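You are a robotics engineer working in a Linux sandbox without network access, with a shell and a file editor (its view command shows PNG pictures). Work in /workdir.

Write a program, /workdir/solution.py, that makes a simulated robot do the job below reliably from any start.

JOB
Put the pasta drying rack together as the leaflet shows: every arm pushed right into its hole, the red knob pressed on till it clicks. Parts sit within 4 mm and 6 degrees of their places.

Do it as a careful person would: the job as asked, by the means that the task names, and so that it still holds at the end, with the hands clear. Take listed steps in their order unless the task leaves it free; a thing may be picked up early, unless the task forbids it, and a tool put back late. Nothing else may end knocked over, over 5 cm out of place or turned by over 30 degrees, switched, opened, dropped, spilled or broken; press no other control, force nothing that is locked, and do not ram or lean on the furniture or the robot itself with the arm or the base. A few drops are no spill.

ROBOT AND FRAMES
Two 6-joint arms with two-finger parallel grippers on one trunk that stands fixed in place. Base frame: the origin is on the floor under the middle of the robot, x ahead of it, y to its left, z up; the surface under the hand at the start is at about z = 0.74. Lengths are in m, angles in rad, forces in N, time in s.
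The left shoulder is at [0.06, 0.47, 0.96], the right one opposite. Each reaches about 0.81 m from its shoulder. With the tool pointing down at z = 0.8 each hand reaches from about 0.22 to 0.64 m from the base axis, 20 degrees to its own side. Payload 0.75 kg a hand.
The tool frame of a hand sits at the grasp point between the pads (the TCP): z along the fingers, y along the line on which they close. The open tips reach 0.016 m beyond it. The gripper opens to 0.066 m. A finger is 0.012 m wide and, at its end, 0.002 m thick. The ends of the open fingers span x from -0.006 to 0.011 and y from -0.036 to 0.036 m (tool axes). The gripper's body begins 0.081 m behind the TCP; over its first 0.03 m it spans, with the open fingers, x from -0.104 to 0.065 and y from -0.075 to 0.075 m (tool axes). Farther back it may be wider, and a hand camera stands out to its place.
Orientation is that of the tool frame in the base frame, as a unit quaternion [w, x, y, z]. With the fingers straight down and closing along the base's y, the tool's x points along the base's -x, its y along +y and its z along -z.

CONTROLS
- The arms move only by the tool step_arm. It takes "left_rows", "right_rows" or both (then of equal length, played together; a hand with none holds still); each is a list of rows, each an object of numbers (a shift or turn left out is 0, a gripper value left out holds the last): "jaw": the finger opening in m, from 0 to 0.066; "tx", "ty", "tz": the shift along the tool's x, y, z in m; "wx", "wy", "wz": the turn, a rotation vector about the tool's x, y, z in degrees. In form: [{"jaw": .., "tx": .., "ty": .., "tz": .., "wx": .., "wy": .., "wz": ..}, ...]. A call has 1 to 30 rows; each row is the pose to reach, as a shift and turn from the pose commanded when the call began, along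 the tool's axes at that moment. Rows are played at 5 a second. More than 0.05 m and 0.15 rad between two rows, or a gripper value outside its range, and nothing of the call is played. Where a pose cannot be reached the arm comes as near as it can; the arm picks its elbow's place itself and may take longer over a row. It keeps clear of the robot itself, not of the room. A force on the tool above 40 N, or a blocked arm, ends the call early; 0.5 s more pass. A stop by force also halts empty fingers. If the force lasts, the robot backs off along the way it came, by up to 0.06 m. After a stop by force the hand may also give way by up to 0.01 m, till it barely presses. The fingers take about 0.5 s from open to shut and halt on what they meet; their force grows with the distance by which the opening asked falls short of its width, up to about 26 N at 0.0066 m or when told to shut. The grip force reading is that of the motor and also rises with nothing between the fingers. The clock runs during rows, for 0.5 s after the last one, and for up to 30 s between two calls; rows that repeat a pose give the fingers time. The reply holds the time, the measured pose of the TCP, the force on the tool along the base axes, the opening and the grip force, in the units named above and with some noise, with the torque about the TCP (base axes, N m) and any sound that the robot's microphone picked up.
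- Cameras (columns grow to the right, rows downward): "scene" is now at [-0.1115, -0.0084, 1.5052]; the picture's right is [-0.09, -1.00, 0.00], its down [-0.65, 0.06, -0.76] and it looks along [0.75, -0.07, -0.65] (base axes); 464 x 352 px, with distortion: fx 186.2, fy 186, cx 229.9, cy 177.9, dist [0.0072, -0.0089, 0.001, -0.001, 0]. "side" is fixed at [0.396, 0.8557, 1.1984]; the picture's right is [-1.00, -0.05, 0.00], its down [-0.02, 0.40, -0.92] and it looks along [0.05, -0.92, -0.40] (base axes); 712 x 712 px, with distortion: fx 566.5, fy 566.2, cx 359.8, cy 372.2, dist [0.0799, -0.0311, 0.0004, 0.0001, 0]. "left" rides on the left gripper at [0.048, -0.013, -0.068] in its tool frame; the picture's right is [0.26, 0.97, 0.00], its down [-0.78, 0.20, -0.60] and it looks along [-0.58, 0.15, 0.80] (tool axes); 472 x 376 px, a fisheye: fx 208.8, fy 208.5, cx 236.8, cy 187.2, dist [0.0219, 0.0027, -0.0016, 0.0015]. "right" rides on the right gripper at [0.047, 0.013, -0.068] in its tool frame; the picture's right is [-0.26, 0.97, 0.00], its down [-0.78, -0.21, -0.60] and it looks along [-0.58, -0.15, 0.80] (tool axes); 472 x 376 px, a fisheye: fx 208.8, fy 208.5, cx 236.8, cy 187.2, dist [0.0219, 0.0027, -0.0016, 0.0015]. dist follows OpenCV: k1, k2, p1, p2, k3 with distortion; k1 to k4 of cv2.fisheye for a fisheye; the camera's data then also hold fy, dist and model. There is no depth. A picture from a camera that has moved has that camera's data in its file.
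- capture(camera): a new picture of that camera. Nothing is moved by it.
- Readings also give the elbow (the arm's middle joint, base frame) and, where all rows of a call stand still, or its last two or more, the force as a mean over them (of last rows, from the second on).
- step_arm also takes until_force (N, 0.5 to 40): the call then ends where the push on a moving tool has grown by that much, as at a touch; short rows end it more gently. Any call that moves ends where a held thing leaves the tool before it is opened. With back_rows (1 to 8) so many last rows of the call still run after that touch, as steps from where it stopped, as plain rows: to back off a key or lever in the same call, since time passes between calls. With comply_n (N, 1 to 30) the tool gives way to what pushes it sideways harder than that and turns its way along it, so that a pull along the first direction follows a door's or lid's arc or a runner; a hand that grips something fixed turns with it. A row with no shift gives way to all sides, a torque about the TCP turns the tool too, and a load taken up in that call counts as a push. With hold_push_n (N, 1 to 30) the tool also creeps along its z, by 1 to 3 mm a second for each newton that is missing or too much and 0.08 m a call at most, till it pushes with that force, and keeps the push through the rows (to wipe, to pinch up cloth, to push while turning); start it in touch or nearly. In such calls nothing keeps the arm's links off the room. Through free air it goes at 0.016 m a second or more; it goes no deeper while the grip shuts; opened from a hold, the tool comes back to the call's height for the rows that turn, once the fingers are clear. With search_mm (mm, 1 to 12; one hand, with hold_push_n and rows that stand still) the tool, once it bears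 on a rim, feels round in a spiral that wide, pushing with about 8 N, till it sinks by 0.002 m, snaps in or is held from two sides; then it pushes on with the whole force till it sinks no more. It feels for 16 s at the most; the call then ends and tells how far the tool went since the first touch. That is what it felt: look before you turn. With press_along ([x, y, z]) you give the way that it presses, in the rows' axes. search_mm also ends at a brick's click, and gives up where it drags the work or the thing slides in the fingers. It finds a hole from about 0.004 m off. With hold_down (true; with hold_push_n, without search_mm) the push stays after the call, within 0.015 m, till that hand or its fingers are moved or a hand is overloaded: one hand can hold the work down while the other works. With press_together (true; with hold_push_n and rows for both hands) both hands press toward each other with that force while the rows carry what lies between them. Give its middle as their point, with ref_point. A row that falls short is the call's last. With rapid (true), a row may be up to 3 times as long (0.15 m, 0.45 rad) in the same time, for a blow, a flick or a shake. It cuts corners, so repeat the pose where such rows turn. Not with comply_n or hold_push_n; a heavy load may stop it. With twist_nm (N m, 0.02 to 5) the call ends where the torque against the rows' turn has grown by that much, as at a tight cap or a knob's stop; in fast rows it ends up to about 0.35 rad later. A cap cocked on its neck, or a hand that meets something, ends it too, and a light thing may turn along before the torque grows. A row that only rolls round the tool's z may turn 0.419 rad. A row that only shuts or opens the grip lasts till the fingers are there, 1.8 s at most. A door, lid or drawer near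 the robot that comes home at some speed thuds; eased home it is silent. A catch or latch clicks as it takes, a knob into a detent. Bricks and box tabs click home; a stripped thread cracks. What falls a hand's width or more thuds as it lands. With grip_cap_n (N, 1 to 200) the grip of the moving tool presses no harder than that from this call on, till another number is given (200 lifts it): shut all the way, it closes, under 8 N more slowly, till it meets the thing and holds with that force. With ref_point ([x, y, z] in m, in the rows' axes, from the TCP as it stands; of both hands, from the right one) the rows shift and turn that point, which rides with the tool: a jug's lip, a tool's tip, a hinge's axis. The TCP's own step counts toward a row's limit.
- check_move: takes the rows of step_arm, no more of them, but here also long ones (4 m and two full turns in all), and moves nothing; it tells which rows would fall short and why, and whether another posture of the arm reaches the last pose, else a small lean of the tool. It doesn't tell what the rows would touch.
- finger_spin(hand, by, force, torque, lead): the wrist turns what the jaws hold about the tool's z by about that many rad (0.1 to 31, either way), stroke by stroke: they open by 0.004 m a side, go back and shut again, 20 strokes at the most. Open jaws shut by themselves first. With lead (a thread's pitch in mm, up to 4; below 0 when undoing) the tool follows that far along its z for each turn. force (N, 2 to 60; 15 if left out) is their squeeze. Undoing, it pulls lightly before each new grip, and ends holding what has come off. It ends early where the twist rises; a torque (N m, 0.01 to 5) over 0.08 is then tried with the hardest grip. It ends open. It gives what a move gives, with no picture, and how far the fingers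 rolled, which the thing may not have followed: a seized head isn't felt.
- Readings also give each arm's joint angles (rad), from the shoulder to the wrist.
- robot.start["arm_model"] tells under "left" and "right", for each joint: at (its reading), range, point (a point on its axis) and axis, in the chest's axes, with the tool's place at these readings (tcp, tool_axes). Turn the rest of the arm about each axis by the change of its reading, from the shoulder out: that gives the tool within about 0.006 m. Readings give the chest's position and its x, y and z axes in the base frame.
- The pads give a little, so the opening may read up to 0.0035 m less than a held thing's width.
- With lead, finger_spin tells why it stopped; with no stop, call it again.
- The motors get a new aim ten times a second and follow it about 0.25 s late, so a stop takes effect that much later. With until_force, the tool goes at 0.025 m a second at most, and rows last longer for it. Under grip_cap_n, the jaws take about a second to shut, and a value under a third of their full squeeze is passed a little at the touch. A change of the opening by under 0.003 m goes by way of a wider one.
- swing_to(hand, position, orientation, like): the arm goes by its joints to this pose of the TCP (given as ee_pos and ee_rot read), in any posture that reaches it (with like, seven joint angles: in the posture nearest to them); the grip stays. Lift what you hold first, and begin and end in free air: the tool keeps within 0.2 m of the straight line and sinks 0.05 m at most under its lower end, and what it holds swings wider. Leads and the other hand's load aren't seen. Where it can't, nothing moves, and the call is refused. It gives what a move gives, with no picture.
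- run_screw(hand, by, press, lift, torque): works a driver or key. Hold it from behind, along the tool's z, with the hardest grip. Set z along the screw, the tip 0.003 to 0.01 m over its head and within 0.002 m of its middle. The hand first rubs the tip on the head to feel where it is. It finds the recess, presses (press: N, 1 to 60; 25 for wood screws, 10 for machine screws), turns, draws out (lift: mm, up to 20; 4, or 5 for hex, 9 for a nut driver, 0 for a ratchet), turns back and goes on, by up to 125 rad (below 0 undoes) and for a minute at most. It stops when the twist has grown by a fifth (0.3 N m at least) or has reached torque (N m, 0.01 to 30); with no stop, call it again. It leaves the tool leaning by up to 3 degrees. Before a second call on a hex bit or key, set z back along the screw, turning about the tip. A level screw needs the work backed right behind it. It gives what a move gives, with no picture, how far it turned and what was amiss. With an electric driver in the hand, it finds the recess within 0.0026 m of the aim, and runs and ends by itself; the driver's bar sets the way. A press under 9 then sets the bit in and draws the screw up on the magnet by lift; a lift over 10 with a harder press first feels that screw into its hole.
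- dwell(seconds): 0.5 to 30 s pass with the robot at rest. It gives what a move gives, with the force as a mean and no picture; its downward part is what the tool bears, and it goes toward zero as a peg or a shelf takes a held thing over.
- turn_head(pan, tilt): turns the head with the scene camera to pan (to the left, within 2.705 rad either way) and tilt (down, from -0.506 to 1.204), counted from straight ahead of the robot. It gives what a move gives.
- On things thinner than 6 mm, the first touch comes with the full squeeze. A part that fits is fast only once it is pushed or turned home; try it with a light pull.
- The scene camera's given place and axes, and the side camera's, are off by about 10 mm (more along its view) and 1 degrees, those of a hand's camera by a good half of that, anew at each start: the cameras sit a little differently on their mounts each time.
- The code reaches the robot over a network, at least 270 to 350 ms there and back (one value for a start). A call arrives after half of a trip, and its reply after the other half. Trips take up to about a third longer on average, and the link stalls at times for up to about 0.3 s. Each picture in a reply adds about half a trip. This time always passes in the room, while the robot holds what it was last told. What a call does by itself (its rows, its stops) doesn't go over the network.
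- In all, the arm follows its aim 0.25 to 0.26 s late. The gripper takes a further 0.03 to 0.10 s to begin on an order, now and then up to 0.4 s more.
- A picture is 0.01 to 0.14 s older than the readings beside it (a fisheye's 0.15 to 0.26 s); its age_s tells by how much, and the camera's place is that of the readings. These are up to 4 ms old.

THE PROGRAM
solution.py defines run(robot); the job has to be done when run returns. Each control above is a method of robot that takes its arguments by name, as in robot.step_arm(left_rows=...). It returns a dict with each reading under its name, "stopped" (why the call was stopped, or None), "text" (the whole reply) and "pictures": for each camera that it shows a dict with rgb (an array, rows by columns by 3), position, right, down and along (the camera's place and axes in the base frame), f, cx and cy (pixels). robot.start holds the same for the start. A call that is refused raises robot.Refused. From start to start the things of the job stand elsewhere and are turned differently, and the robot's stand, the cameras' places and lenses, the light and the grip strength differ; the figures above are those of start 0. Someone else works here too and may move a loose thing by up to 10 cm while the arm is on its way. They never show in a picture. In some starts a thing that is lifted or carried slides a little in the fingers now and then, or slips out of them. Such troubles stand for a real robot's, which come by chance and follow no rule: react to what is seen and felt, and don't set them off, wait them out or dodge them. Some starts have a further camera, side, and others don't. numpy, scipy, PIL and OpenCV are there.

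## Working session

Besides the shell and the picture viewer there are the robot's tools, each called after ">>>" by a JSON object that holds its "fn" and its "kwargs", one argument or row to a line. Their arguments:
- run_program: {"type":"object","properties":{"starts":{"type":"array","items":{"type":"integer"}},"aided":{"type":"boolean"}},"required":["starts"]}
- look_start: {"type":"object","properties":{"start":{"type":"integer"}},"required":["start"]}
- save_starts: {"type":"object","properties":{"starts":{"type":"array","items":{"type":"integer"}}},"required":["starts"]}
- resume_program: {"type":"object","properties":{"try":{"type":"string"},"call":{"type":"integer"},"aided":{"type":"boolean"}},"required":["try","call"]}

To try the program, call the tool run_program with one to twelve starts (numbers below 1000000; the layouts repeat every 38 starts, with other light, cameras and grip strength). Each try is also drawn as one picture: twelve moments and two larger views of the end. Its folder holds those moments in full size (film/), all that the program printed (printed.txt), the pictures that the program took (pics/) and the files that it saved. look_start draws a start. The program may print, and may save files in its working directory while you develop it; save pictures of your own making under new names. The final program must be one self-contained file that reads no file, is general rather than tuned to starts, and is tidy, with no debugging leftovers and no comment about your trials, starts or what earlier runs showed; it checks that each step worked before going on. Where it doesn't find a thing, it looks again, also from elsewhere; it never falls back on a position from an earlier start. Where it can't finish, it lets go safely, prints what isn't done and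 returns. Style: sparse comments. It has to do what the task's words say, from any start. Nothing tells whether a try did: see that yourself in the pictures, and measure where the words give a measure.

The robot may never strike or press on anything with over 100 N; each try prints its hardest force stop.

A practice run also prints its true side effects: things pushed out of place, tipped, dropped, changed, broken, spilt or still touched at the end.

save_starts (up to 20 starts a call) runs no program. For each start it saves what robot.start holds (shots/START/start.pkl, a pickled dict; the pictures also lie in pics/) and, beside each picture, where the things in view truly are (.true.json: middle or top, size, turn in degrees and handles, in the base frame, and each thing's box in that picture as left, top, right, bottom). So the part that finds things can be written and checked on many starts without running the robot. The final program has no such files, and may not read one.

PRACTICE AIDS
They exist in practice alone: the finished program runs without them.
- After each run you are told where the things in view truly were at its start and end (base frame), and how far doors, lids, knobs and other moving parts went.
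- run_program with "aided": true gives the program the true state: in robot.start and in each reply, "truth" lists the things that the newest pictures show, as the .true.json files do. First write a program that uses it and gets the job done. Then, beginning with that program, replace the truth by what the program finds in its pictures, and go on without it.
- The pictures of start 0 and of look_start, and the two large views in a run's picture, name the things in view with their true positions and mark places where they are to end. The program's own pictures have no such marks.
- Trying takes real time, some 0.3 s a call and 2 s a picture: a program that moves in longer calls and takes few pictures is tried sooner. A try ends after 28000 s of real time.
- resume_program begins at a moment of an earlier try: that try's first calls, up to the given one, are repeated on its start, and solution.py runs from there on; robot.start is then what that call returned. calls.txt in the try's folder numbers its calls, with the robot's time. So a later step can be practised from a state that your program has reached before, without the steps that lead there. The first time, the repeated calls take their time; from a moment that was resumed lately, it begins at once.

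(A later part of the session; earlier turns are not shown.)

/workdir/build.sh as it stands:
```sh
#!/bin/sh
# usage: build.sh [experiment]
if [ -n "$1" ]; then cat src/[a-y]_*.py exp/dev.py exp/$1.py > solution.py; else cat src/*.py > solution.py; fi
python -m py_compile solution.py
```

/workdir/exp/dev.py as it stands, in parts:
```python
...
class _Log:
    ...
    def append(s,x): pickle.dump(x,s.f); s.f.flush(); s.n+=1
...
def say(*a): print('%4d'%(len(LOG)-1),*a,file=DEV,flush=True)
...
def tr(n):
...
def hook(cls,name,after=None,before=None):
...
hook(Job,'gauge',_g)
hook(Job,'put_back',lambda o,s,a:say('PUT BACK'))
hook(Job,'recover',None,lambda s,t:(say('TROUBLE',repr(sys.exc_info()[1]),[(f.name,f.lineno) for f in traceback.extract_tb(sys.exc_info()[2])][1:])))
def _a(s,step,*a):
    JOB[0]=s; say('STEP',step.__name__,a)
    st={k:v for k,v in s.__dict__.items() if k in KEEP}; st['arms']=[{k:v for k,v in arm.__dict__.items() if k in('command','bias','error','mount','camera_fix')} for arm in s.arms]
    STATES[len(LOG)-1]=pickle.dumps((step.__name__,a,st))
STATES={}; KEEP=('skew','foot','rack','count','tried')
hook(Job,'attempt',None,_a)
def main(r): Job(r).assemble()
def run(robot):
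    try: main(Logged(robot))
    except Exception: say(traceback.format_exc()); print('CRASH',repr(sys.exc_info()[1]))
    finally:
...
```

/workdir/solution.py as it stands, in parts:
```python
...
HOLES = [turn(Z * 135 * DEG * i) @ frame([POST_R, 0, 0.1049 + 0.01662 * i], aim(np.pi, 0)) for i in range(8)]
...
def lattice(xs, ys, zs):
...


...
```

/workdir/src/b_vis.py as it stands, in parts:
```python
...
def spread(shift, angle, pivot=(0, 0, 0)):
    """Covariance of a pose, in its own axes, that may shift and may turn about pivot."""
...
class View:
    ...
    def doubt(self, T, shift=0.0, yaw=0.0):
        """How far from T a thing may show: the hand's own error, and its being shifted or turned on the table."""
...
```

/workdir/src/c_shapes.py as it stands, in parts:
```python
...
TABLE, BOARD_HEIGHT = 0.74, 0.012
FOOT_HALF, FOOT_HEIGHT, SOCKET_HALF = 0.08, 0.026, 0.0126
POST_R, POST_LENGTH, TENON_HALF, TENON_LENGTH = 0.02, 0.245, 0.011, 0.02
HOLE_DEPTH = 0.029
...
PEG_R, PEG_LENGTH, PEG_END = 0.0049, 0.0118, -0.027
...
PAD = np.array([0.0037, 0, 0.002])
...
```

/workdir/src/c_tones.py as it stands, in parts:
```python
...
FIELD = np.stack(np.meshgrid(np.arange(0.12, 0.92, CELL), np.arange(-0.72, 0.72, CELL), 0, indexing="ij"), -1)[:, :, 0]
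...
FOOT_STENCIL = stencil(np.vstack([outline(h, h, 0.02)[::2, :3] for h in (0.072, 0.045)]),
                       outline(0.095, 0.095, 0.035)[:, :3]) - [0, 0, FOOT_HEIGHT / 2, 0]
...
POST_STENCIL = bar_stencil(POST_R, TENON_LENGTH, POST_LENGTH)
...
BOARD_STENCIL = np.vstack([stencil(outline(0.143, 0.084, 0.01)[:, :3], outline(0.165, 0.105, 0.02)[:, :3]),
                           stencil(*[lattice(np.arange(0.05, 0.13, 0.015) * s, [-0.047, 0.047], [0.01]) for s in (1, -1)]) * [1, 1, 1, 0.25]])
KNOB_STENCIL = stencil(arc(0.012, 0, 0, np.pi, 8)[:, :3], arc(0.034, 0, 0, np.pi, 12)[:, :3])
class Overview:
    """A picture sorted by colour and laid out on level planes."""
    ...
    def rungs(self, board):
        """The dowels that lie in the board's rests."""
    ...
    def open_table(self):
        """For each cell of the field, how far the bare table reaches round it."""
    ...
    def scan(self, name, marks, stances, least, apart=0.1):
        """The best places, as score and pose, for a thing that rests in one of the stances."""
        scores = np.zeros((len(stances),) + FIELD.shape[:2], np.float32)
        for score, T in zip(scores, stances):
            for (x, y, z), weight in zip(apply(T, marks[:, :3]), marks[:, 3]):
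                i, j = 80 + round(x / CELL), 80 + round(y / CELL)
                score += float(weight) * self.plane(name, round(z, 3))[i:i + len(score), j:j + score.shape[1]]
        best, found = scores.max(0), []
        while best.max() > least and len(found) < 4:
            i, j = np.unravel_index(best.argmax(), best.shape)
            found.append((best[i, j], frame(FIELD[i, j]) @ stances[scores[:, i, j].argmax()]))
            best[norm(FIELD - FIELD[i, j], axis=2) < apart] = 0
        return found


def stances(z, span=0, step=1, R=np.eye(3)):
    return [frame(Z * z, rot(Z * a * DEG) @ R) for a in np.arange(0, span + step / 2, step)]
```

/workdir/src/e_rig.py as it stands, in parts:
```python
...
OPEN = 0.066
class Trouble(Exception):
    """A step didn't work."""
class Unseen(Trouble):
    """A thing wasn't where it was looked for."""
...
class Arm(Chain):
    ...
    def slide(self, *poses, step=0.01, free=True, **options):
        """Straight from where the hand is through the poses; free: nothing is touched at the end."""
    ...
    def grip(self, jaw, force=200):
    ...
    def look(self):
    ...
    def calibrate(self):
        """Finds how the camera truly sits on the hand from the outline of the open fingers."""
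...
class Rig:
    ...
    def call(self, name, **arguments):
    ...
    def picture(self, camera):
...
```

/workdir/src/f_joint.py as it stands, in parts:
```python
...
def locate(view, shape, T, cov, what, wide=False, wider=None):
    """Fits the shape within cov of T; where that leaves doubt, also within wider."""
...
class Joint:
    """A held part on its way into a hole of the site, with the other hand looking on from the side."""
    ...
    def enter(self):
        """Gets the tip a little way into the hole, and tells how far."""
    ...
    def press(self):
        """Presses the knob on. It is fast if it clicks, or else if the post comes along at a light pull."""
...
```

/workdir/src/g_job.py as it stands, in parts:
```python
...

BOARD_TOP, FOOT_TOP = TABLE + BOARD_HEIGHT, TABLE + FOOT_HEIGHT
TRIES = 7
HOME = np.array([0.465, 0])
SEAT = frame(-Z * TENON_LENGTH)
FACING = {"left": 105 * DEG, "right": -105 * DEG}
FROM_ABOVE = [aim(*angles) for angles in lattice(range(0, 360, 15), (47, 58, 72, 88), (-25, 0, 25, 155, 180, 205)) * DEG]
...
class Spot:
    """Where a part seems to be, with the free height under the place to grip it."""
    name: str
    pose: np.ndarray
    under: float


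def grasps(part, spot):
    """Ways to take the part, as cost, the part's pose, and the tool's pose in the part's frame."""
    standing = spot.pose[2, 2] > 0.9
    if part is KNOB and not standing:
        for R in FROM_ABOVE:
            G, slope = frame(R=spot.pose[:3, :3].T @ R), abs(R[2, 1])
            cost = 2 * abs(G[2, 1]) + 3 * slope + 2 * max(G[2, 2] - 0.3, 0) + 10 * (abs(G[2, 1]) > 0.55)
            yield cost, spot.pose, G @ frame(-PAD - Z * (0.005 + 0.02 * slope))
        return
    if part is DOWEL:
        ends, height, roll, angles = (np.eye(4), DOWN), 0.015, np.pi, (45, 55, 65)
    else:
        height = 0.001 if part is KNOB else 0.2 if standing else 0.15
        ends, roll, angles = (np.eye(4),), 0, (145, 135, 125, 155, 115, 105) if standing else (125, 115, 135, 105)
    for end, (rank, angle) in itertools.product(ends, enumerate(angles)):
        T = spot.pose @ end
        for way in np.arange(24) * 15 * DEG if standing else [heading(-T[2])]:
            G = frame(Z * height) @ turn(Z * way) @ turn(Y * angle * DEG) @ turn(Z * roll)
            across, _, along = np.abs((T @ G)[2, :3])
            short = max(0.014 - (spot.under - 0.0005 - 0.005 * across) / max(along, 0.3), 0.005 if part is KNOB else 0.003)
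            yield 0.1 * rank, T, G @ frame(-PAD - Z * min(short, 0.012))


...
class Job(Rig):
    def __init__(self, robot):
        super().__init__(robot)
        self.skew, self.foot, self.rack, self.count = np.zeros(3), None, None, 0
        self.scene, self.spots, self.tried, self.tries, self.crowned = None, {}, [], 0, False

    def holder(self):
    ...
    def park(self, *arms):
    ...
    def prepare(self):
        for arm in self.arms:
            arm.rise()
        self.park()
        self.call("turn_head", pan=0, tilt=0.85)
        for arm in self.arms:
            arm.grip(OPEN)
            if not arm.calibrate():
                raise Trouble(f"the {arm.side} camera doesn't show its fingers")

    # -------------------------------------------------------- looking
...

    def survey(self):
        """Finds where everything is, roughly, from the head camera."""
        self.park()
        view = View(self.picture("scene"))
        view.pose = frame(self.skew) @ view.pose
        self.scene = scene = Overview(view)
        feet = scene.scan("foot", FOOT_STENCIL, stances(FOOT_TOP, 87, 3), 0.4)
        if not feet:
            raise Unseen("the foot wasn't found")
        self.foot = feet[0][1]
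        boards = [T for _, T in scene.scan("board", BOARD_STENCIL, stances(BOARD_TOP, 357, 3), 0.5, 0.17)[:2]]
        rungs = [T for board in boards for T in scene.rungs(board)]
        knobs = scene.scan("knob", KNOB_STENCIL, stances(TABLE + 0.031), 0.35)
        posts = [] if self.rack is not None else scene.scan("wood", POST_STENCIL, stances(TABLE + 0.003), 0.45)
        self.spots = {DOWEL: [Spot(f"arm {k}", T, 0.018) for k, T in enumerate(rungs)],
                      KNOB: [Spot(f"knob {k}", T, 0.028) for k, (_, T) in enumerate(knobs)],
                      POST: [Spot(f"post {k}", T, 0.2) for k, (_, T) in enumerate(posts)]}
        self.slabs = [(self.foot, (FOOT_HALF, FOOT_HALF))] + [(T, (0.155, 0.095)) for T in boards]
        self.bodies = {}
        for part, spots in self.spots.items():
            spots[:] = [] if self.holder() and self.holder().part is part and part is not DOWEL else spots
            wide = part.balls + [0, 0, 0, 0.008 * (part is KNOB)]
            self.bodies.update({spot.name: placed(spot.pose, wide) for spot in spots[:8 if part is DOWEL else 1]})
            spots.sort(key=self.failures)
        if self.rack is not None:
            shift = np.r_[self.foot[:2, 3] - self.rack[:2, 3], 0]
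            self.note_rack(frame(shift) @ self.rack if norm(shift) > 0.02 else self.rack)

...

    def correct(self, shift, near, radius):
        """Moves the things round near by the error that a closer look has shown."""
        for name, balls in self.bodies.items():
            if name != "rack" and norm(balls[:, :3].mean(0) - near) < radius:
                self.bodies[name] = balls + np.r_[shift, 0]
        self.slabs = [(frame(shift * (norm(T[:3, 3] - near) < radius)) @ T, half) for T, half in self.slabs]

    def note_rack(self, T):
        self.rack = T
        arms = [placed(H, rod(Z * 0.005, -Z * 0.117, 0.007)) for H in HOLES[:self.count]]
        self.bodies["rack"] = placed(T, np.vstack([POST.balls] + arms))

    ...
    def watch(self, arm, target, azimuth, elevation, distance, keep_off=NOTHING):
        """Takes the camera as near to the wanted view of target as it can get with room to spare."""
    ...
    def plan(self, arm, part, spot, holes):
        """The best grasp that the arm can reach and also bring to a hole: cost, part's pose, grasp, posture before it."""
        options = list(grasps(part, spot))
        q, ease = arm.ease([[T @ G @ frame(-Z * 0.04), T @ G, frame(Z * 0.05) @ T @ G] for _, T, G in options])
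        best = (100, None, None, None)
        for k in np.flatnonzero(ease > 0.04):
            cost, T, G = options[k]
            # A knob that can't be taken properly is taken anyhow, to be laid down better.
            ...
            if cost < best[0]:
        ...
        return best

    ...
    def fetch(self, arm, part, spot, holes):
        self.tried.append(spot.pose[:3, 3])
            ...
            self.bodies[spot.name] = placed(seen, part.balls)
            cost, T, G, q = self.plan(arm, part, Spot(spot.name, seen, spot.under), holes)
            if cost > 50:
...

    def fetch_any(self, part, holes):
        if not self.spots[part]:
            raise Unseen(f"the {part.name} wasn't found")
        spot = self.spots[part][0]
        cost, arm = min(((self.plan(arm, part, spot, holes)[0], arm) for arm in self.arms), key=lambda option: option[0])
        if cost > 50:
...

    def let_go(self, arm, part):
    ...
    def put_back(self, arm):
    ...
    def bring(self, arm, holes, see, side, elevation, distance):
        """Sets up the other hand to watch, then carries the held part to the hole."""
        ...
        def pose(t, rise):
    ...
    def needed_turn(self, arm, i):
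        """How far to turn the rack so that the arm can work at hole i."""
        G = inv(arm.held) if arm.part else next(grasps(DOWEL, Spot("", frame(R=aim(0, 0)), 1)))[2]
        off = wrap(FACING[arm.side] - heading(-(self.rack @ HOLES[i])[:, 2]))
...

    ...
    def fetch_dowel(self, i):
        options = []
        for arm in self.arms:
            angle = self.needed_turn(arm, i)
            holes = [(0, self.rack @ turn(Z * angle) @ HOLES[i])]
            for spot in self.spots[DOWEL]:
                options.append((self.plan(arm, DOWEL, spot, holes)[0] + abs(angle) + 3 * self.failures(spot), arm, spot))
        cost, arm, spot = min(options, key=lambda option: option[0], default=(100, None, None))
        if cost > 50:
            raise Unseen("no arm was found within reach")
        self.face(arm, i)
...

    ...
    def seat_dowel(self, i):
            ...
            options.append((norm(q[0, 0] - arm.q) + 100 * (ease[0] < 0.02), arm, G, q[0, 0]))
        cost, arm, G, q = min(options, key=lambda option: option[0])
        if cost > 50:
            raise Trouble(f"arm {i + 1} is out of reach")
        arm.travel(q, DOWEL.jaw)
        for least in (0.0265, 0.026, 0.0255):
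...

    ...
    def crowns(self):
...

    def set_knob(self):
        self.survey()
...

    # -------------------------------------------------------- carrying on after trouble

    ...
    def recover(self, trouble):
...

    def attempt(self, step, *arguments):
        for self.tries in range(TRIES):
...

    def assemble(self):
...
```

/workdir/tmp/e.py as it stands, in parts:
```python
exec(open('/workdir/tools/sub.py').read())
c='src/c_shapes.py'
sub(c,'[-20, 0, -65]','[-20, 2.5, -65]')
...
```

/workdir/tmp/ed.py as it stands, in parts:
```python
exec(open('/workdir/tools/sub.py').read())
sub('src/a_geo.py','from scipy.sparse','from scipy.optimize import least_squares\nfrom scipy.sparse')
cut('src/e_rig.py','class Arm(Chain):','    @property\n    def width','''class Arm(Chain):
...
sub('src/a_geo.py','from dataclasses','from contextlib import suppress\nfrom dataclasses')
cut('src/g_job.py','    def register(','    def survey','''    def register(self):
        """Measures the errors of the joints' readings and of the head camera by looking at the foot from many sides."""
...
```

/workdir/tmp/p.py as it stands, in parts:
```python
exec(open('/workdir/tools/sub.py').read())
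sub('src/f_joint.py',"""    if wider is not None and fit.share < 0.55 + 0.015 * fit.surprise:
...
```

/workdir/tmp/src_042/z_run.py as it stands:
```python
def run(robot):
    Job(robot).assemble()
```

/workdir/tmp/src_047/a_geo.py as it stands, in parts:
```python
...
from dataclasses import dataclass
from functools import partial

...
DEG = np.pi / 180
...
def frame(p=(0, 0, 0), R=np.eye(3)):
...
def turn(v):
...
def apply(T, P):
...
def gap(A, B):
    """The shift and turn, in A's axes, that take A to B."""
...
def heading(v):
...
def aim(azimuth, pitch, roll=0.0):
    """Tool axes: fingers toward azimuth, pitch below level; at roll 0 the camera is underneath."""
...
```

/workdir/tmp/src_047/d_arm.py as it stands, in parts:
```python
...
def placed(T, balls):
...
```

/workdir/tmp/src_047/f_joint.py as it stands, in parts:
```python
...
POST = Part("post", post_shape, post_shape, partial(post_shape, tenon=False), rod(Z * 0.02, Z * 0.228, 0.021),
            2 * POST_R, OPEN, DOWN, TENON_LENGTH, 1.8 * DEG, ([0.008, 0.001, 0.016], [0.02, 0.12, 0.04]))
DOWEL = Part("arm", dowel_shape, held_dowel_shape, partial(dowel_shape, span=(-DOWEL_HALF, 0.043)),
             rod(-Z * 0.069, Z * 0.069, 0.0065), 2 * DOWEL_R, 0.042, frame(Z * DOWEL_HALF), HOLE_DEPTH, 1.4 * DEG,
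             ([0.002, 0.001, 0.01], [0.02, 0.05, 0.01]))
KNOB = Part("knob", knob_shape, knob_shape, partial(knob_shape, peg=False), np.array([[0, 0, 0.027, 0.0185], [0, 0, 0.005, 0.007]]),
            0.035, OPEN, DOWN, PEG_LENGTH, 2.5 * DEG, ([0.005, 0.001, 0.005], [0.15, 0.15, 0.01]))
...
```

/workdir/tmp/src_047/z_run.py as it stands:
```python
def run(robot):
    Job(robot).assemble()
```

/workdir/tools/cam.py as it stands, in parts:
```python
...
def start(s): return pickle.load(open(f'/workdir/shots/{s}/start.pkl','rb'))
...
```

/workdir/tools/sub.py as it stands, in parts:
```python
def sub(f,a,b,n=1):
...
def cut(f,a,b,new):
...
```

```bash
cd /workdir && python - <<'EOF'
exec(open('/workdir/tools/sub.py').read())
sub('src/a_geo.py','from functools import partial','from functools import cached_property, partial')
S='src/c_shapes.py'
sub(S,'''POST_R, POST_LENGTH, TENON_HALF''','''BOARD_TOP, FOOT_TOP = TABLE + BOARD_HEIGHT, TABLE + FOOT_HEIGHT
POST_R, POST_LENGTH, TENON_HALF''')
S='src/c_tones.py'
sub(S,'''        """The best places, as score and pose, for a thing that rests in one of the stances."""''','''        """The likeliest poses of a thing that rests in one of the stances."""''')
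sub(S,'''            found.append((best[i, j], frame(FIELD[i, j]) @ stances[scores[:, i, j].argmax()]))
''','''            found.append(frame(FIELD[i, j]) @ stances[scores[:, i, j].argmax()])
''')
sub(S,'''        return found

''','''        return found

    @cached_property
    def boards(self):
        return self.scan("board", BOARD_STENCIL, stances(BOARD_TOP, 357, 3), 0.5, 0.17)[:2]

    def find(self, name):
        if name == "foot":
            return self.scan("foot", FOOT_STENCIL, stances(FOOT_TOP, 87, 3), 0.4)
        if name == "post":
            return self.scan("wood", POST_STENCIL, stances(TABLE + 0.003), 0.45)
        if name == "knob":
            return self.scan("knob", KNOB_STENCIL, stances(TABLE + 0.031), 0.35)
        return [T for board in self.boards for T in self.rungs(board)]

''')
S='src/g_job.py'
sub(S,'''BOARD_TOP, FOOT_TOP = TABLE + BOARD_HEIGHT, TABLE + FOOT_HEIGHT
TRIES = 7''','''TRIES = 8''')
cut(S,'    def survey(self)','    def correct(','''    def overview(self, pan=0):
        if pan != self.pan:
            self.call("turn_head", pan=pan, tilt=0.85)
            self.pan = pan
        view = View(self.picture("scene"))
        view.pose = frame(self.skew) @ view.pose
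        return Overview(view)

    def other_views(self):
        yield from (self.overview(pan) for pan in (0.5, -0.5))
        for arm, x in itertools.product(self.arms, (0.4, 0.65)):
            target = np.array([x, -0.2, TABLE]) * arm.flip
            with suppress(Trouble):
                self.watch(arm, target, heading(target - arm.shoulder), 60 * DEG, 0.38)
                scene = Overview(arm.look())
                self.park()
                yield scene

    def seek(self, name):
        """Places of a thing that haven't failed twice, looking from elsewhere if the head shows none."""
        for scene in itertools.chain([self.scene], self.other_views()):
            found = [T for T in scene.find(name) if self.failures(T) < 2]
            if found:
                return found
        self.tried.clear()
        raise Unseen(f"no {name} was found")

    def survey(self):
        """Finds where everything is, roughly, from the head camera."""
        self.park()
        self.scene = self.overview()
        self.slabs = [(T, (0.155, 0.095)) for T in self.scene.boards]
        self.bodies = {}
        if self.rack is not None:
            self.note_rack(self.rack)
        for part in (POST, DOWEL, KNOB):
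            loose = part is DOWEL or not any(arm.part is part for arm in self.arms) and (self.rack is None or part is KNOB)
            self.note_spots(part, self.scene.find(part.name) if loose else [])
        self.foot = self.seek("foot")[0]
        self.slabs.insert(0, (self.foot, (FOOT_HALF, FOOT_HALF)))
        if self.rack is not None and norm(self.foot[:2, 3] - self.rack[:2, 3]) > 0.02:
            self.note_rack(frame(np.r_[self.foot[:2, 3], self.rack[2, 3]], self.rack[:3, :3]))

    def note_spots(self, part, poses):
        self.spots[part] = [Spot(f"{part.name} {k}", T) for k, T in enumerate(poses)]
        wide = part.balls + [0, 0, 0, 0.008 * (part is KNOB)]
        self.bodies.update({spot.name: placed(spot.pose, wide) for spot in self.spots[part][:8 if part is DOWEL else 1]})

    def candidates(self, part):
        if all(self.failures(spot.pose) > 1 for spot in self.spots[part]):
            self.note_spots(part, self.seek(part.name))
        return self.spots[part]

    def failures(self, T):
        return sum(norm(T[:3, 3] - p) < 0.025 for p in self.tried)

''')
sub(S,"self.scene, self.spots, self.tried, self.tries, self.crowned = None, {}, [], 0, False","self.scene, self.pan, self.crowned = None, None, False\n        self.spots, self.tried, self.tries = {}, [], 0")
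sub(S,'''        self.call("turn_head", pan=0, tilt=0.85)
        for arm in self.arms:
            arm.grip(OPEN)
            if not arm.calibrate():
                raise Trouble(f"the {arm.side} camera doesn't show its fingers")
''','''        for arm in self.arms:
            arm.grip(OPEN)
            if self.tries:
                arm.slide(arm.pose @ turn(X * 0.12 * (self.tries - TRIES / 2 - 0.5)))
            if arm.mount is None and not arm.calibrate():
                raise Trouble(f"the {arm.side} camera doesn't show its fingers")
''')
sub(S,'''    """Where a part seems to be, with the free height under the place to grip it."""
    name: str
    pose: np.ndarray
    under: float
''','''    """Where a part seems to be."""
    name: str
    pose: np.ndarray
''')
sub(S,"def grasps(part, spot):","def grasps(part, pose):")
sub(S,"standing = spot.pose[2, 2] > 0.9","standing = pose[2, 2] > 0.9")
sub(S,"frame(R=spot.pose[:3, :3].T @ R), abs","frame(R=pose[:3, :3].T @ R), abs")
sub(S,"yield cost, spot.pose, G @","yield cost, pose, G @")
sub(S,"T = spot.pose @ end","T = pose @ end")
sub(S,'''            across, _, along = np.abs((T @ G)[2, :3])
            short = max(0.014 - (spot.under - 0.0005 - 0.005 * across) / max(along, 0.3), 0.005 if part is KNOB else 0.003)
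            yield 0.1 * rank, T, G @ frame(-PAD - Z * min(short, 0.012))
''','''            yield 0.1 * rank, T, G @ frame(-PAD - Z * (0.005 if part is KNOB else 0.003))
''')
sub(S,"list(grasps(part, spot))","list(grasps(part, spot.pose))")
sub(S,"Spot(spot.name, seen, spot.under)","Spot(spot.name, seen)")
sub(S,'grasps(DOWEL, Spot("", frame(R=aim(0, 0)), 1))','grasps(DOWEL, frame(R=aim(0, 0)))')
sub(S,'''        if not self.spots[part]:
            raise Unseen(f"the {part.name} wasn't found")
        spot = self.spots[part][0]
''','''        spot = min(self.candidates(part), key=lambda spot: self.failures(spot.pose))
''')
sub(S,'''        options = []
        for arm in self.arms:
            angle = self.needed_turn(arm, i)''','''        options, spots = [], self.candidates(DOWEL)
        for arm in self.arms:
            angle = self.needed_turn(arm, i)''')
sub(S,"for spot in self.spots[DOWEL]:\n                options","for spot in spots:\n                options")
sub(S,"3 * self.failures(spot), arm, spot))","3 * self.failures(spot.pose), arm, spot))")
sub(S,'''min(options, key=lambda option: option[0], default=(100, None, None))
        if cost > 50:
            raise Unseen("no arm was found within reach")''','''min(options, key=lambda option: option[0])
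        if cost > 50:
            self.tried += [spot.pose[:3, 3] for spot in spots]
            raise Trouble("no loose arm is within reach")''')
sub(S,'''        self.bodies["rack"] = placed(T, np.vstack([POST.balls] + arms))''','''        knob = [placed(CROWN, KNOB.balls)] * self.crowned
        self.bodies["rack"] = placed(T, np.vstack([POST.balls] + arms + knob))''')
sub(S,'''SEAT = frame(-Z * TENON_LENGTH)
''','''SEAT, CROWN = frame(-Z * TENON_LENGTH), frame(Z * (POST_LENGTH - PEG_LENGTH - PEG_END))
''')
cut(S,'    def set_knob(','    # -------------------------------------------------------- carrying on','''    def press_knob(self):
        arm = self.holder() or self.fetch_any(KNOB, self.crowns())
        watcher, site, seen, hole = self.bring(arm, self.crowns, self.see_site, 105 * DEG, 15 * DEG, 0.145)
        joint = Joint(arm, watcher, self.rack_shape, site, seen, hole)
        joint.enter()
        if not joint.press():
            raise Trouble("the knob didn't click")
        self.crowned = True
        self.note_rack(self.rack)
        self.let_go(arm, KNOB)
        return watcher

    def set_knob(self):
        self.survey()
        if self.crowned:
            watcher = self.arms[self.tries % 2]
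            top = apply(self.rack, Z * POST_LENGTH)
            self.watch(watcher, top, heading(top - watcher.shoulder), 20 * DEG, 0.16)
        else:
            watcher = self.press_knob()
        view = watcher.look()
        crown = locate(view, self.rack_shape, self.rack, view.doubt(self.rack, 0.01, 0.06), "rack", True).pose @ CROWN
        self.crowned = False
        knob = locate(view, KNOB.sunk_shape, crown, spread([0.001, 0.001, 0.004], 0.03), "knob on the post", True).pose
        if gap(crown, knob)[2] > 0.005:
            raise Trouble("the knob stands proud")
        self.crowned = True

''')
EOF
grep -n "0.018\|under" src/g_job.py | head; python - <<'EOF'
import numpy as np
for a in (45,55,65):
    along,across=np.sin(np.radians(a)),np.cos(np.radians(a)); print(a,0.014-(0.018-0.0005-0.005*across)/along)
for a in (145,135,125,155,115,105):
    along,across=abs(np.cos(np.radians(a))),np.sin(np.radians(a)); print(a,0.014-(0.028-0.0005-0.005*across)/max(along,.3))
EOF
```

```text
303:        place = FIELD.reshape(-1, 3)[cost.argmin()] + Z * (TABLE + 0.018)
392:        arm.settle(frame(Z * 0.018) @ T, 0.002)
45 -0.005748737341529161
55 -0.003862517612276928
65 -0.0029775752910686116
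145 -0.01607026349989149
135 -0.01989087296526012
125 -0.026804046845869615
155 -0.014011354480693532
115 -0.04034800893414593
105 -0.0615679028951822
```

```bash
cd /workdir && python - <<'EOF'
exec(open('/workdir/tools/sub.py').read())
S='src/g_job.py'
cut(S,'''        for part in (POST, DOWEL, KNOB):
            loose''','''        self.foot = self.seek''','''        for part, used in ((POST, self.rack is not None), (DOWEL, self.count == len(HOLES)), (KNOB, self.crowned)):
            held = part is not DOWEL and any(arm.part is part for arm in self.arms)
            self.note_spots(part, [] if used or held else self.scene.find(part.name))
''')
sub(S,'''        self.crowned = False
        knob = locate''','''        knob = locate''')
sub(S,'''            raise Trouble("the knob stands proud")
        self.crowned = True
''','''            raise Trouble("the knob stands proud")
''')
cut(S,'    def attempt(',None,'''    def attempt(self, step):
        for self.tries in range(TRIES):
            try:
                return step()
            except (Trouble, ValueError) as trouble:
                self.recover(trouble)
                if self.tries == TRIES - 1:
                    raise Trouble(trouble)

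    def stand_clear(self):
        if self.holder():
            self.put_back(self.holder())
        self.park()

    def agenda(self):
        steps = {"readying the hands": self.prepare, "finding the foot": self.register,
                 "placing the foot": self.draw_foot, "fitting the post": self.set_post}
        steps.update({f"fitting arm {i + 1}": partial(self.set_dowel, i) for i in range(len(HOLES))})
        return {**steps, "pressing on the knob": self.set_knob}


''')
open('/workdir/src/z_run.py','w').write('''def run(robot):
    job = Job(robot)
    agenda = job.agenda()
    try:
        for name in list(agenda):
            job.attempt(agenda[name])
            del agenda[name]
        print("The rack is put together.")
    except Trouble as trouble:
        print(f"Stopped because {trouble}. Not done: {', '.join(agenda)}.")
    try:
        job.attempt(job.stand_clear)
    except Trouble as trouble:
        print(f"The hands aren't clear because {trouble}.")
''')
S='exp/dev.py'
cut(S,'def _a(s,step','STATES={}','''def _a(s,step):
    JOB[0]=s; name=getattr(step,'func',step).__name__; a=getattr(step,'args',()); say('STEP',name,a)
    st={k:v for k,v in s.__dict__.items() if k in KEEP}; st['arms']=[{k:v for k,v in arm.__dict__.items() if k in('command','bias','error','mount','camera_fix')} for arm in s.arms]
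    STATES[len(LOG)-1]=pickle.dumps((name,a,st))
''')
sub(S,"KEEP=('skew','foot','rack','count','tried')","KEEP=('skew','foot','rack','count','tried','pan')")
sub(S,"def main(r): Job(r).assemble()\n","main=run\n")
sub(S,"hook(Job,'put_back'","hook(Job,'seek',lambda o,s,n:(n!='foot' or s.pan) and say('  seek',n,len(o)))\nhook(Job,'recognise',lambda o,s,v,p,T:p is KNOB and say('  knob seen',o[:3,3],'tilt %.0f head %.0f'%(np.arccos(o[2,2])/DEG,heading(o[:,2])/DEG),tr('top knob')))\nhook(Joint,'press',lambda o,s:say('  pressed',o,tr('top knob')))\nhook(Job,'put_back'")
open('/workdir/build.sh','w').write('''#!/bin/sh
# usage: build.sh [experiment]
if [ -n "$1" ]; then cat src/*.py exp/dev.py exp/$1.py > solution.py; else cat src/*.py > solution.py; fi
python -m py_compile solution.py
''')
open('/workdir/exp/short.py','w').write('''def main(r):
    j=Job(r)
    for s in list(j.agenda().values())[:6]: j.attempt(s)
''')
open('/workdir/exp/knob.py','w').write('''# post only, then lay the knob down in a random stance, then set it; the click is ignored on some starts
import zlib
def main(r):
    j=Job(r); rng=np.random.default_rng(zlib.crc32(r.start['pictures']['scene']['rgb'].tobytes()))
    for s in list(j.agenda().values())[:4]: j.attempt(s)
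    j.survey()
    if tr('top knob')[0][2]<10:
        tilt=rng.choice([70,103,103,140]); way=rng.uniform(0,360); say('LAY',tilt,way)
        def berths(arm):
            place=np.r_[arm.origin[:2,3],TABLE+.018]
            room=j.scene.open_table(); cost=norm((FIELD-place)[...,:2],axis=2)+6*(0.05-room).clip(0)+3*(norm((FIELD-arm.shoulder)[...,:2],axis=2)-rng.uniform(.5,.62)).clip(0)
            place=FIELD.reshape(-1,3)[cost.argmin()]+Z*(TABLE+.02)
            poses=[frame(place,R)@frame(-arm.held[:3,3]) for R in FROM_ABOVE+[aim(*a) for a in lattice(range(0,360,15),(35,),(0,180))*DEG]]
            axes=np.array([(T@arm.held)[:3,2] for T in poses]); want=aim(way*DEG,(tilt-90)*DEG)[:,2]
            return poses,6*np.abs(axes[:,2]-want[2])-3*axes@want
        def lay():
            j.survey(); arm=j.holder() or j.fetch_any(KNOB,j.crowns()); j.berths=berths; j.put_back(arm); del j.berths
        j.attempt(lay)
    if rng.random()<0.4:
        say('DEAF'); call=j.call
        def deaf(name,**k):
            o=call(name,**k); j.snaps=0; return o
        j.call=deaf
    j.attempt(j.set_knob); j.attempt(j.stand_clear); j.overview(); say('FINAL',tr('top knob'),tr('rack post'))
''')
EOF
./build.sh knob && python -m pyflakes solution.py 2>/dev/null | head
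```

```text
(no output)
```

>>> {"fn": "run_program", "kwargs": {
  "starts": [25,63,114,115,116,117],
  "aided": true
}}

```text
start 25: the program ran to its end; ended at 402 s after 273 calls; force stops 0; side effects: none; picture: runs/048_start25/film.png
truly, at the start (base frame, m): rack foot middle [0.589, 0.064, 0.753], turned -166.0 degrees; rack post middle [0.309, 0.078, 0.862], turned 120.0 degrees; drying arm middle [0.358, 0.276, 0.77], turned -88.0 degrees; drying arm middle [0.338, -0.298, 0.77], turned -96.0 degrees; drying arm middle [0.406, 0.278, 0.77], turned -88.0 degrees; drying arm middle [0.386, -0.303, 0.77], turned -96.0 degrees; drying arm middle [0.454, 0.279, 0.77], turned -88.0 degrees; drying arm middle [0.434, -0.307, 0.77], turned -96.0 degrees; drying arm middle [0.502, 0.281, 0.77], turned -88.0 degrees; drying arm middle [0.481, -0.312, 0.77], turned -96.0 degrees; top knob middle [0.707, -0.278, 0.758], turned -84.0 degrees; drying board middle [0.461, -0.31, 0.754], turned -96.0 degrees; drying board middle [0.484, 0.28, 0.756], turned -88.0 degrees
truly, at the end (base frame, m): rack foot middle [0.47, 0.007, 0.753], turned -167.0 degrees; rack post middle [0.705, -0.01, 0.76], turned 158.0 degrees; drying arm middle [0.358, 0.276, 0.77], turned -88.0 degrees; drying arm middle [0.338, -0.298, 0.77], turned -96.0 degrees; drying arm middle [0.406, 0.278, 0.77], turned -88.0 degrees; drying arm middle [0.386, -0.303, 0.77], turned -96.0 degrees; drying arm middle [0.454, 0.279, 0.77], turned -88.0 degrees; drying arm middle [0.434, -0.307, 0.77], turned -96.0 degrees; drying arm middle [0.502, 0.281, 0.77], turned -88.0 degrees; drying arm middle [0.481, -0.312, 0.77], turned -96.0 degrees; top knob middle [0.707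, -0.278, 0.758], turned -84.0 degrees; drying board middle [0.461, -0.31, 0.754], turned -96.0 degrees; drying board middle [0.484, 0.28, 0.756], turned -88.0 degrees
CRASH Trouble(Unseen('no post was found'))

start 63: the program ran to its end; ended at 218 s after 156 calls; force stops 0; side effects: none; picture: runs/048_start63/film.png
truly, at the start (base frame, m): rack foot middle [0.589, 0.064, 0.753], turned -166.0 degrees; rack post middle [0.309, 0.078, 0.862], turned 120.0 degrees; drying arm middle [0.358, 0.276, 0.77], turned -88.0 degrees; drying arm middle [0.338, -0.298, 0.77], turned -96.0 degrees; drying arm middle [0.406, 0.278, 0.77], turned -88.0 degrees; drying arm middle [0.386, -0.302, 0.77], turned -96.0 degrees; drying arm middle [0.454, 0.279, 0.77], turned -88.0 degrees; drying arm middle [0.434, -0.307, 0.77], turned -96.0 degrees; drying arm middle [0.502, 0.281, 0.77], turned -88.0 degrees; drying arm middle [0.481, -0.312, 0.77], turned -96.0 degrees; top knob middle [0.707, -0.278, 0.758], turned -84.0 degrees; drying board middle [0.484, 0.281, 0.756], turned -88.0 degrees; drying board middle [0.461, -0.31, 0.754], turned -96.0 degrees
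truly, at the end (base frame, m): rack foot middle [0.471, 0.003, 0.753], turned -165.0 degrees; rack post middle [0.471, 0.003, 0.867], turned 105.0 degrees; drying arm middle [0.358, 0.276, 0.77], turned -88.0 degrees; drying arm middle [0.341, -0.297, 0.77], turned -96.0 degrees; drying arm middle [0.406, 0.278, 0.77], turned -88.0 degrees; drying arm middle [0.389, -0.302, 0.77], turned -96.0 degrees; drying arm middle [0.454, 0.279, 0.77], turned -88.0 degrees; drying arm middle [0.437, -0.307, 0.77], turned -96.0 degrees; drying arm middle [0.502, 0.281, 0.77], turned -88.0 degrees; drying arm middle [0.485, -0.311, 0.77], turned -96.0 degrees; top knob middle [0.471, 0.003, 1.0], turned 120.0 degrees; drying board middle [0.465, -0.309, 0.754], turned -96.0 degrees; drying board middle [0.484, 0.281, 0.756], turned -88.0 degrees

start 114: the program ran to its end; ended at 238 s after 175 calls; force stops 1, the hardest at 40 N; side effects: none; picture: runs/048_start114/film.png
truly, at the start (base frame, m): rack foot middle [0.412, 0.001, 0.753], turned 110.0 degrees; rack post middle [0.695, 0.236, 0.862], turned -60.0 degrees; drying arm middle [0.393, 0.295, 0.77], turned -99.0 degrees; drying arm middle [0.424, -0.346, 0.77], turned -64.0 degrees; drying arm middle [0.441, 0.288, 0.77], turned -99.0 degrees; drying arm middle [0.467, -0.325, 0.77], turned -64.0 degrees; drying arm middle [0.488, 0.28, 0.77], turned -99.0 degrees; drying arm middle [0.51, -0.304, 0.77], turned -64.0 degrees; drying arm middle [0.535, 0.273, 0.77], turned -99.0 degrees; drying arm middle [0.553, -0.283, 0.77], turned -64.0 degrees; top knob middle [0.615, -0.248, 0.773], turned 112.0 degrees; drying board middle [0.518, 0.276, 0.756], turned -99.0 degrees
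truly, at the end (base frame, m): rack foot middle [0.412, 0.001, 0.753], turned 110.0 degrees; rack post middle [0.412, 0.001, 0.867], turned -71.0 degrees; drying arm middle [0.393, 0.295, 0.77], turned -99.0 degrees; drying arm middle [0.424, -0.346, 0.77], turned -64.0 degrees; drying arm middle [0.441, 0.288, 0.77], turned -99.0 degrees; drying arm middle [0.467, -0.325, 0.77], turned -64.0 degrees; drying arm middle [0.488, 0.28, 0.77], turned -99.0 degrees; drying arm middle [0.51, -0.304, 0.77], turned -64.0 degrees; drying arm middle [0.535, 0.273, 0.77], turned -99.0 degrees; drying arm middle [0.553, -0.283, 0.77], turned -64.0 degrees; top knob middle [0.412, 0.001, 1.0], turned -176.0 degrees

start 115: the program ran to its end; ended at 253 s after 173 calls; force stops 0; side effects: none; picture: runs/048_start115/film.png
truly, at the start (base frame, m): rack foot middle [0.599, -0.068, 0.753], turned 26.0 degrees; rack post middle [0.58, 0.299, 0.874], turned -107.0 degrees; drying arm middle [0.333, 0.178, 0.77], turned -71.0 degrees; drying arm middle [0.351, -0.37, 0.77], turned -90.0 degrees; drying arm middle [0.379, 0.193, 0.77], turned -71.0 degrees; drying arm middle [0.399, -0.37, 0.77], turned -90.0 degrees; drying arm middle [0.424, 0.209, 0.77], turned -71.0 degrees; drying arm middle [0.447, -0.37, 0.77], turned -90.0 degrees; drying arm middle [0.469, 0.225, 0.77], turned -71.0 degrees; drying arm middle [0.495, -0.37, 0.77], turned -90.0 degrees; top knob middle [0.65, -0.32, 0.761], turned 125.0 degrees; drying board middle [0.453, 0.219, 0.756], turned -71.0 degrees
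truly, at the end (base frame, m): rack foot middle [0.478, -0.012, 0.753], turned 27.0 degrees; rack post middle [0.478, -0.012, 0.867], turned -63.0 degrees; drying arm middle [0.333, 0.178, 0.77], turned -71.0 degrees; drying arm middle [0.351, -0.37, 0.77], turned -90.0 degrees; drying arm middle [0.379, 0.193, 0.77], turned -71.0 degrees; drying arm middle [0.399, -0.37, 0.77], turned -90.0 degrees; drying arm middle [0.424, 0.209, 0.77], turned -71.0 degrees; drying arm middle [0.447, -0.37, 0.77], turned -90.0 degrees; drying arm middle [0.469, 0.225, 0.77], turned -71.0 degrees; drying arm middle [0.495, -0.37, 0.77], turned -90.0 degrees; top knob middle [0.478, -0.012, 1.0], turned 109.0 degrees; drying board middle [0.475, -0.37, 0.754], turned -90.0 degrees

start 116: the program ran to its end; ended at 343 s after 241 calls; force stops 2, the hardest at 40 N; side effects: rack post is still touched; picture: runs/048_start116/film.png
truly, at the start (base frame, m): rack foot middle [0.388, 0.034, 0.753], turned -103.0 degrees; rack post middle [0.661, 0.045, 0.862], turned 81.0 degrees; drying arm middle [0.315, 0.308, 0.77], turned -86.0 degrees; drying arm middle [0.343, -0.256, 0.77], turned -87.0 degrees; drying arm middle [0.363, 0.312, 0.77], turned -86.0 degrees; drying arm middle [0.391, -0.254, 0.77], turned -87.0 degrees; drying arm middle [0.411, 0.315, 0.77], turned -86.0 degrees; drying arm middle [0.439, -0.251, 0.77], turned -87.0 degrees; drying arm middle [0.459, 0.319, 0.77], turned -86.0 degrees; drying arm middle [0.487, -0.249, 0.77], turned -87.0 degrees; top knob middle [0.658, -0.237, 0.761], turned 89.0 degrees; drying board middle [0.441, 0.318, 0.756], turned -86.0 degrees; drying board middle [0.467, -0.25, 0.754], turned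 -87.0 degrees
truly, at the end (base frame, m): rack foot middle [0.449, 0.004, 0.753], turned -105.0 degrees; rack post middle [0.419, 0.013, 0.924], turned 119.0 degrees; drying arm middle [0.315, 0.308, 0.77], turned -86.0 degrees; drying arm middle [0.343, -0.256, 0.77], turned -87.0 degrees; drying arm middle [0.363, 0.312, 0.77], turned -86.0 degrees; drying arm middle [0.391, -0.254, 0.77], turned -87.0 degrees; drying arm middle [0.411, 0.315, 0.77], turned -86.0 degrees; drying arm middle [0.439, -0.251, 0.77], turned -87.0 degrees; drying arm middle [0.459, 0.319, 0.77], turned -86.0 degrees; drying arm middle [0.487, -0.249, 0.77], turned -87.0 degrees; top knob middle [0.658, -0.237, 0.761], turned 89.0 degrees; drying board middle [0.467, -0.25, 0.754], turned -87.0 degrees; pasta rack leaflet middle [0.851, 0.005, 0.873], turned -88.0 degrees; drying board middle [0.441, 0.318, 0.756], turned -86.0 degrees
CRASH Trouble(Trouble("the post wouldn't line up"))

start 117: the program ran to its end; ended at 259 s after 182 calls; force stops 0; side effects: none; picture: runs/048_start117/film.png
truly, at the start (base frame, m): rack foot middle [0.547, 0.104, 0.753], turned 2.0 degrees; rack post middle [0.427, 0.226, 0.862], turned -167.0 degrees; drying arm middle [0.47, 0.308, 0.77], turned -87.0 degrees; drying arm middle [0.479, -0.259, 0.77], turned -93.0 degrees; drying arm middle [0.517, 0.311, 0.77], turned -87.0 degrees; drying arm middle [0.527, -0.262, 0.77], turned -93.0 degrees; drying arm middle [0.565, 0.314, 0.77], turned -87.0 degrees; drying arm middle [0.575, -0.264, 0.77], turned -93.0 degrees; drying arm middle [0.613, 0.316, 0.77], turned -87.0 degrees; drying arm middle [0.623, -0.266, 0.77], turned -93.0 degrees; top knob middle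 [0.73, -0.298, 0.773], turned 30.0 degrees; drying board middle [0.595, 0.315, 0.756], turned -87.0 degrees
truly, at the end (base frame, m): rack foot middle [0.478, 0.012, 0.753], turned -1.0 degrees; rack post middle [0.478, 0.012, 0.867], turned 89.0 degrees; drying arm middle [0.47, 0.308, 0.77], turned -87.0 degrees; drying arm middle [0.479, -0.259, 0.77], turned -93.0 degrees; drying arm middle [0.517, 0.311, 0.77], turned -87.0 degrees; drying arm middle [0.527, -0.262, 0.77], turned -93.0 degrees; drying arm middle [0.565, 0.314, 0.77], turned -87.0 degrees; drying arm middle [0.575, -0.264, 0.77], turned -93.0 degrees; drying arm middle [0.613, 0.316, 0.77], turned -87.0 degrees; drying arm middle [0.623, -0.266, 0.77], turned -93.0 degrees; top knob middle [0.478, 0.012, 1.0], turned 59.0 degrees
```

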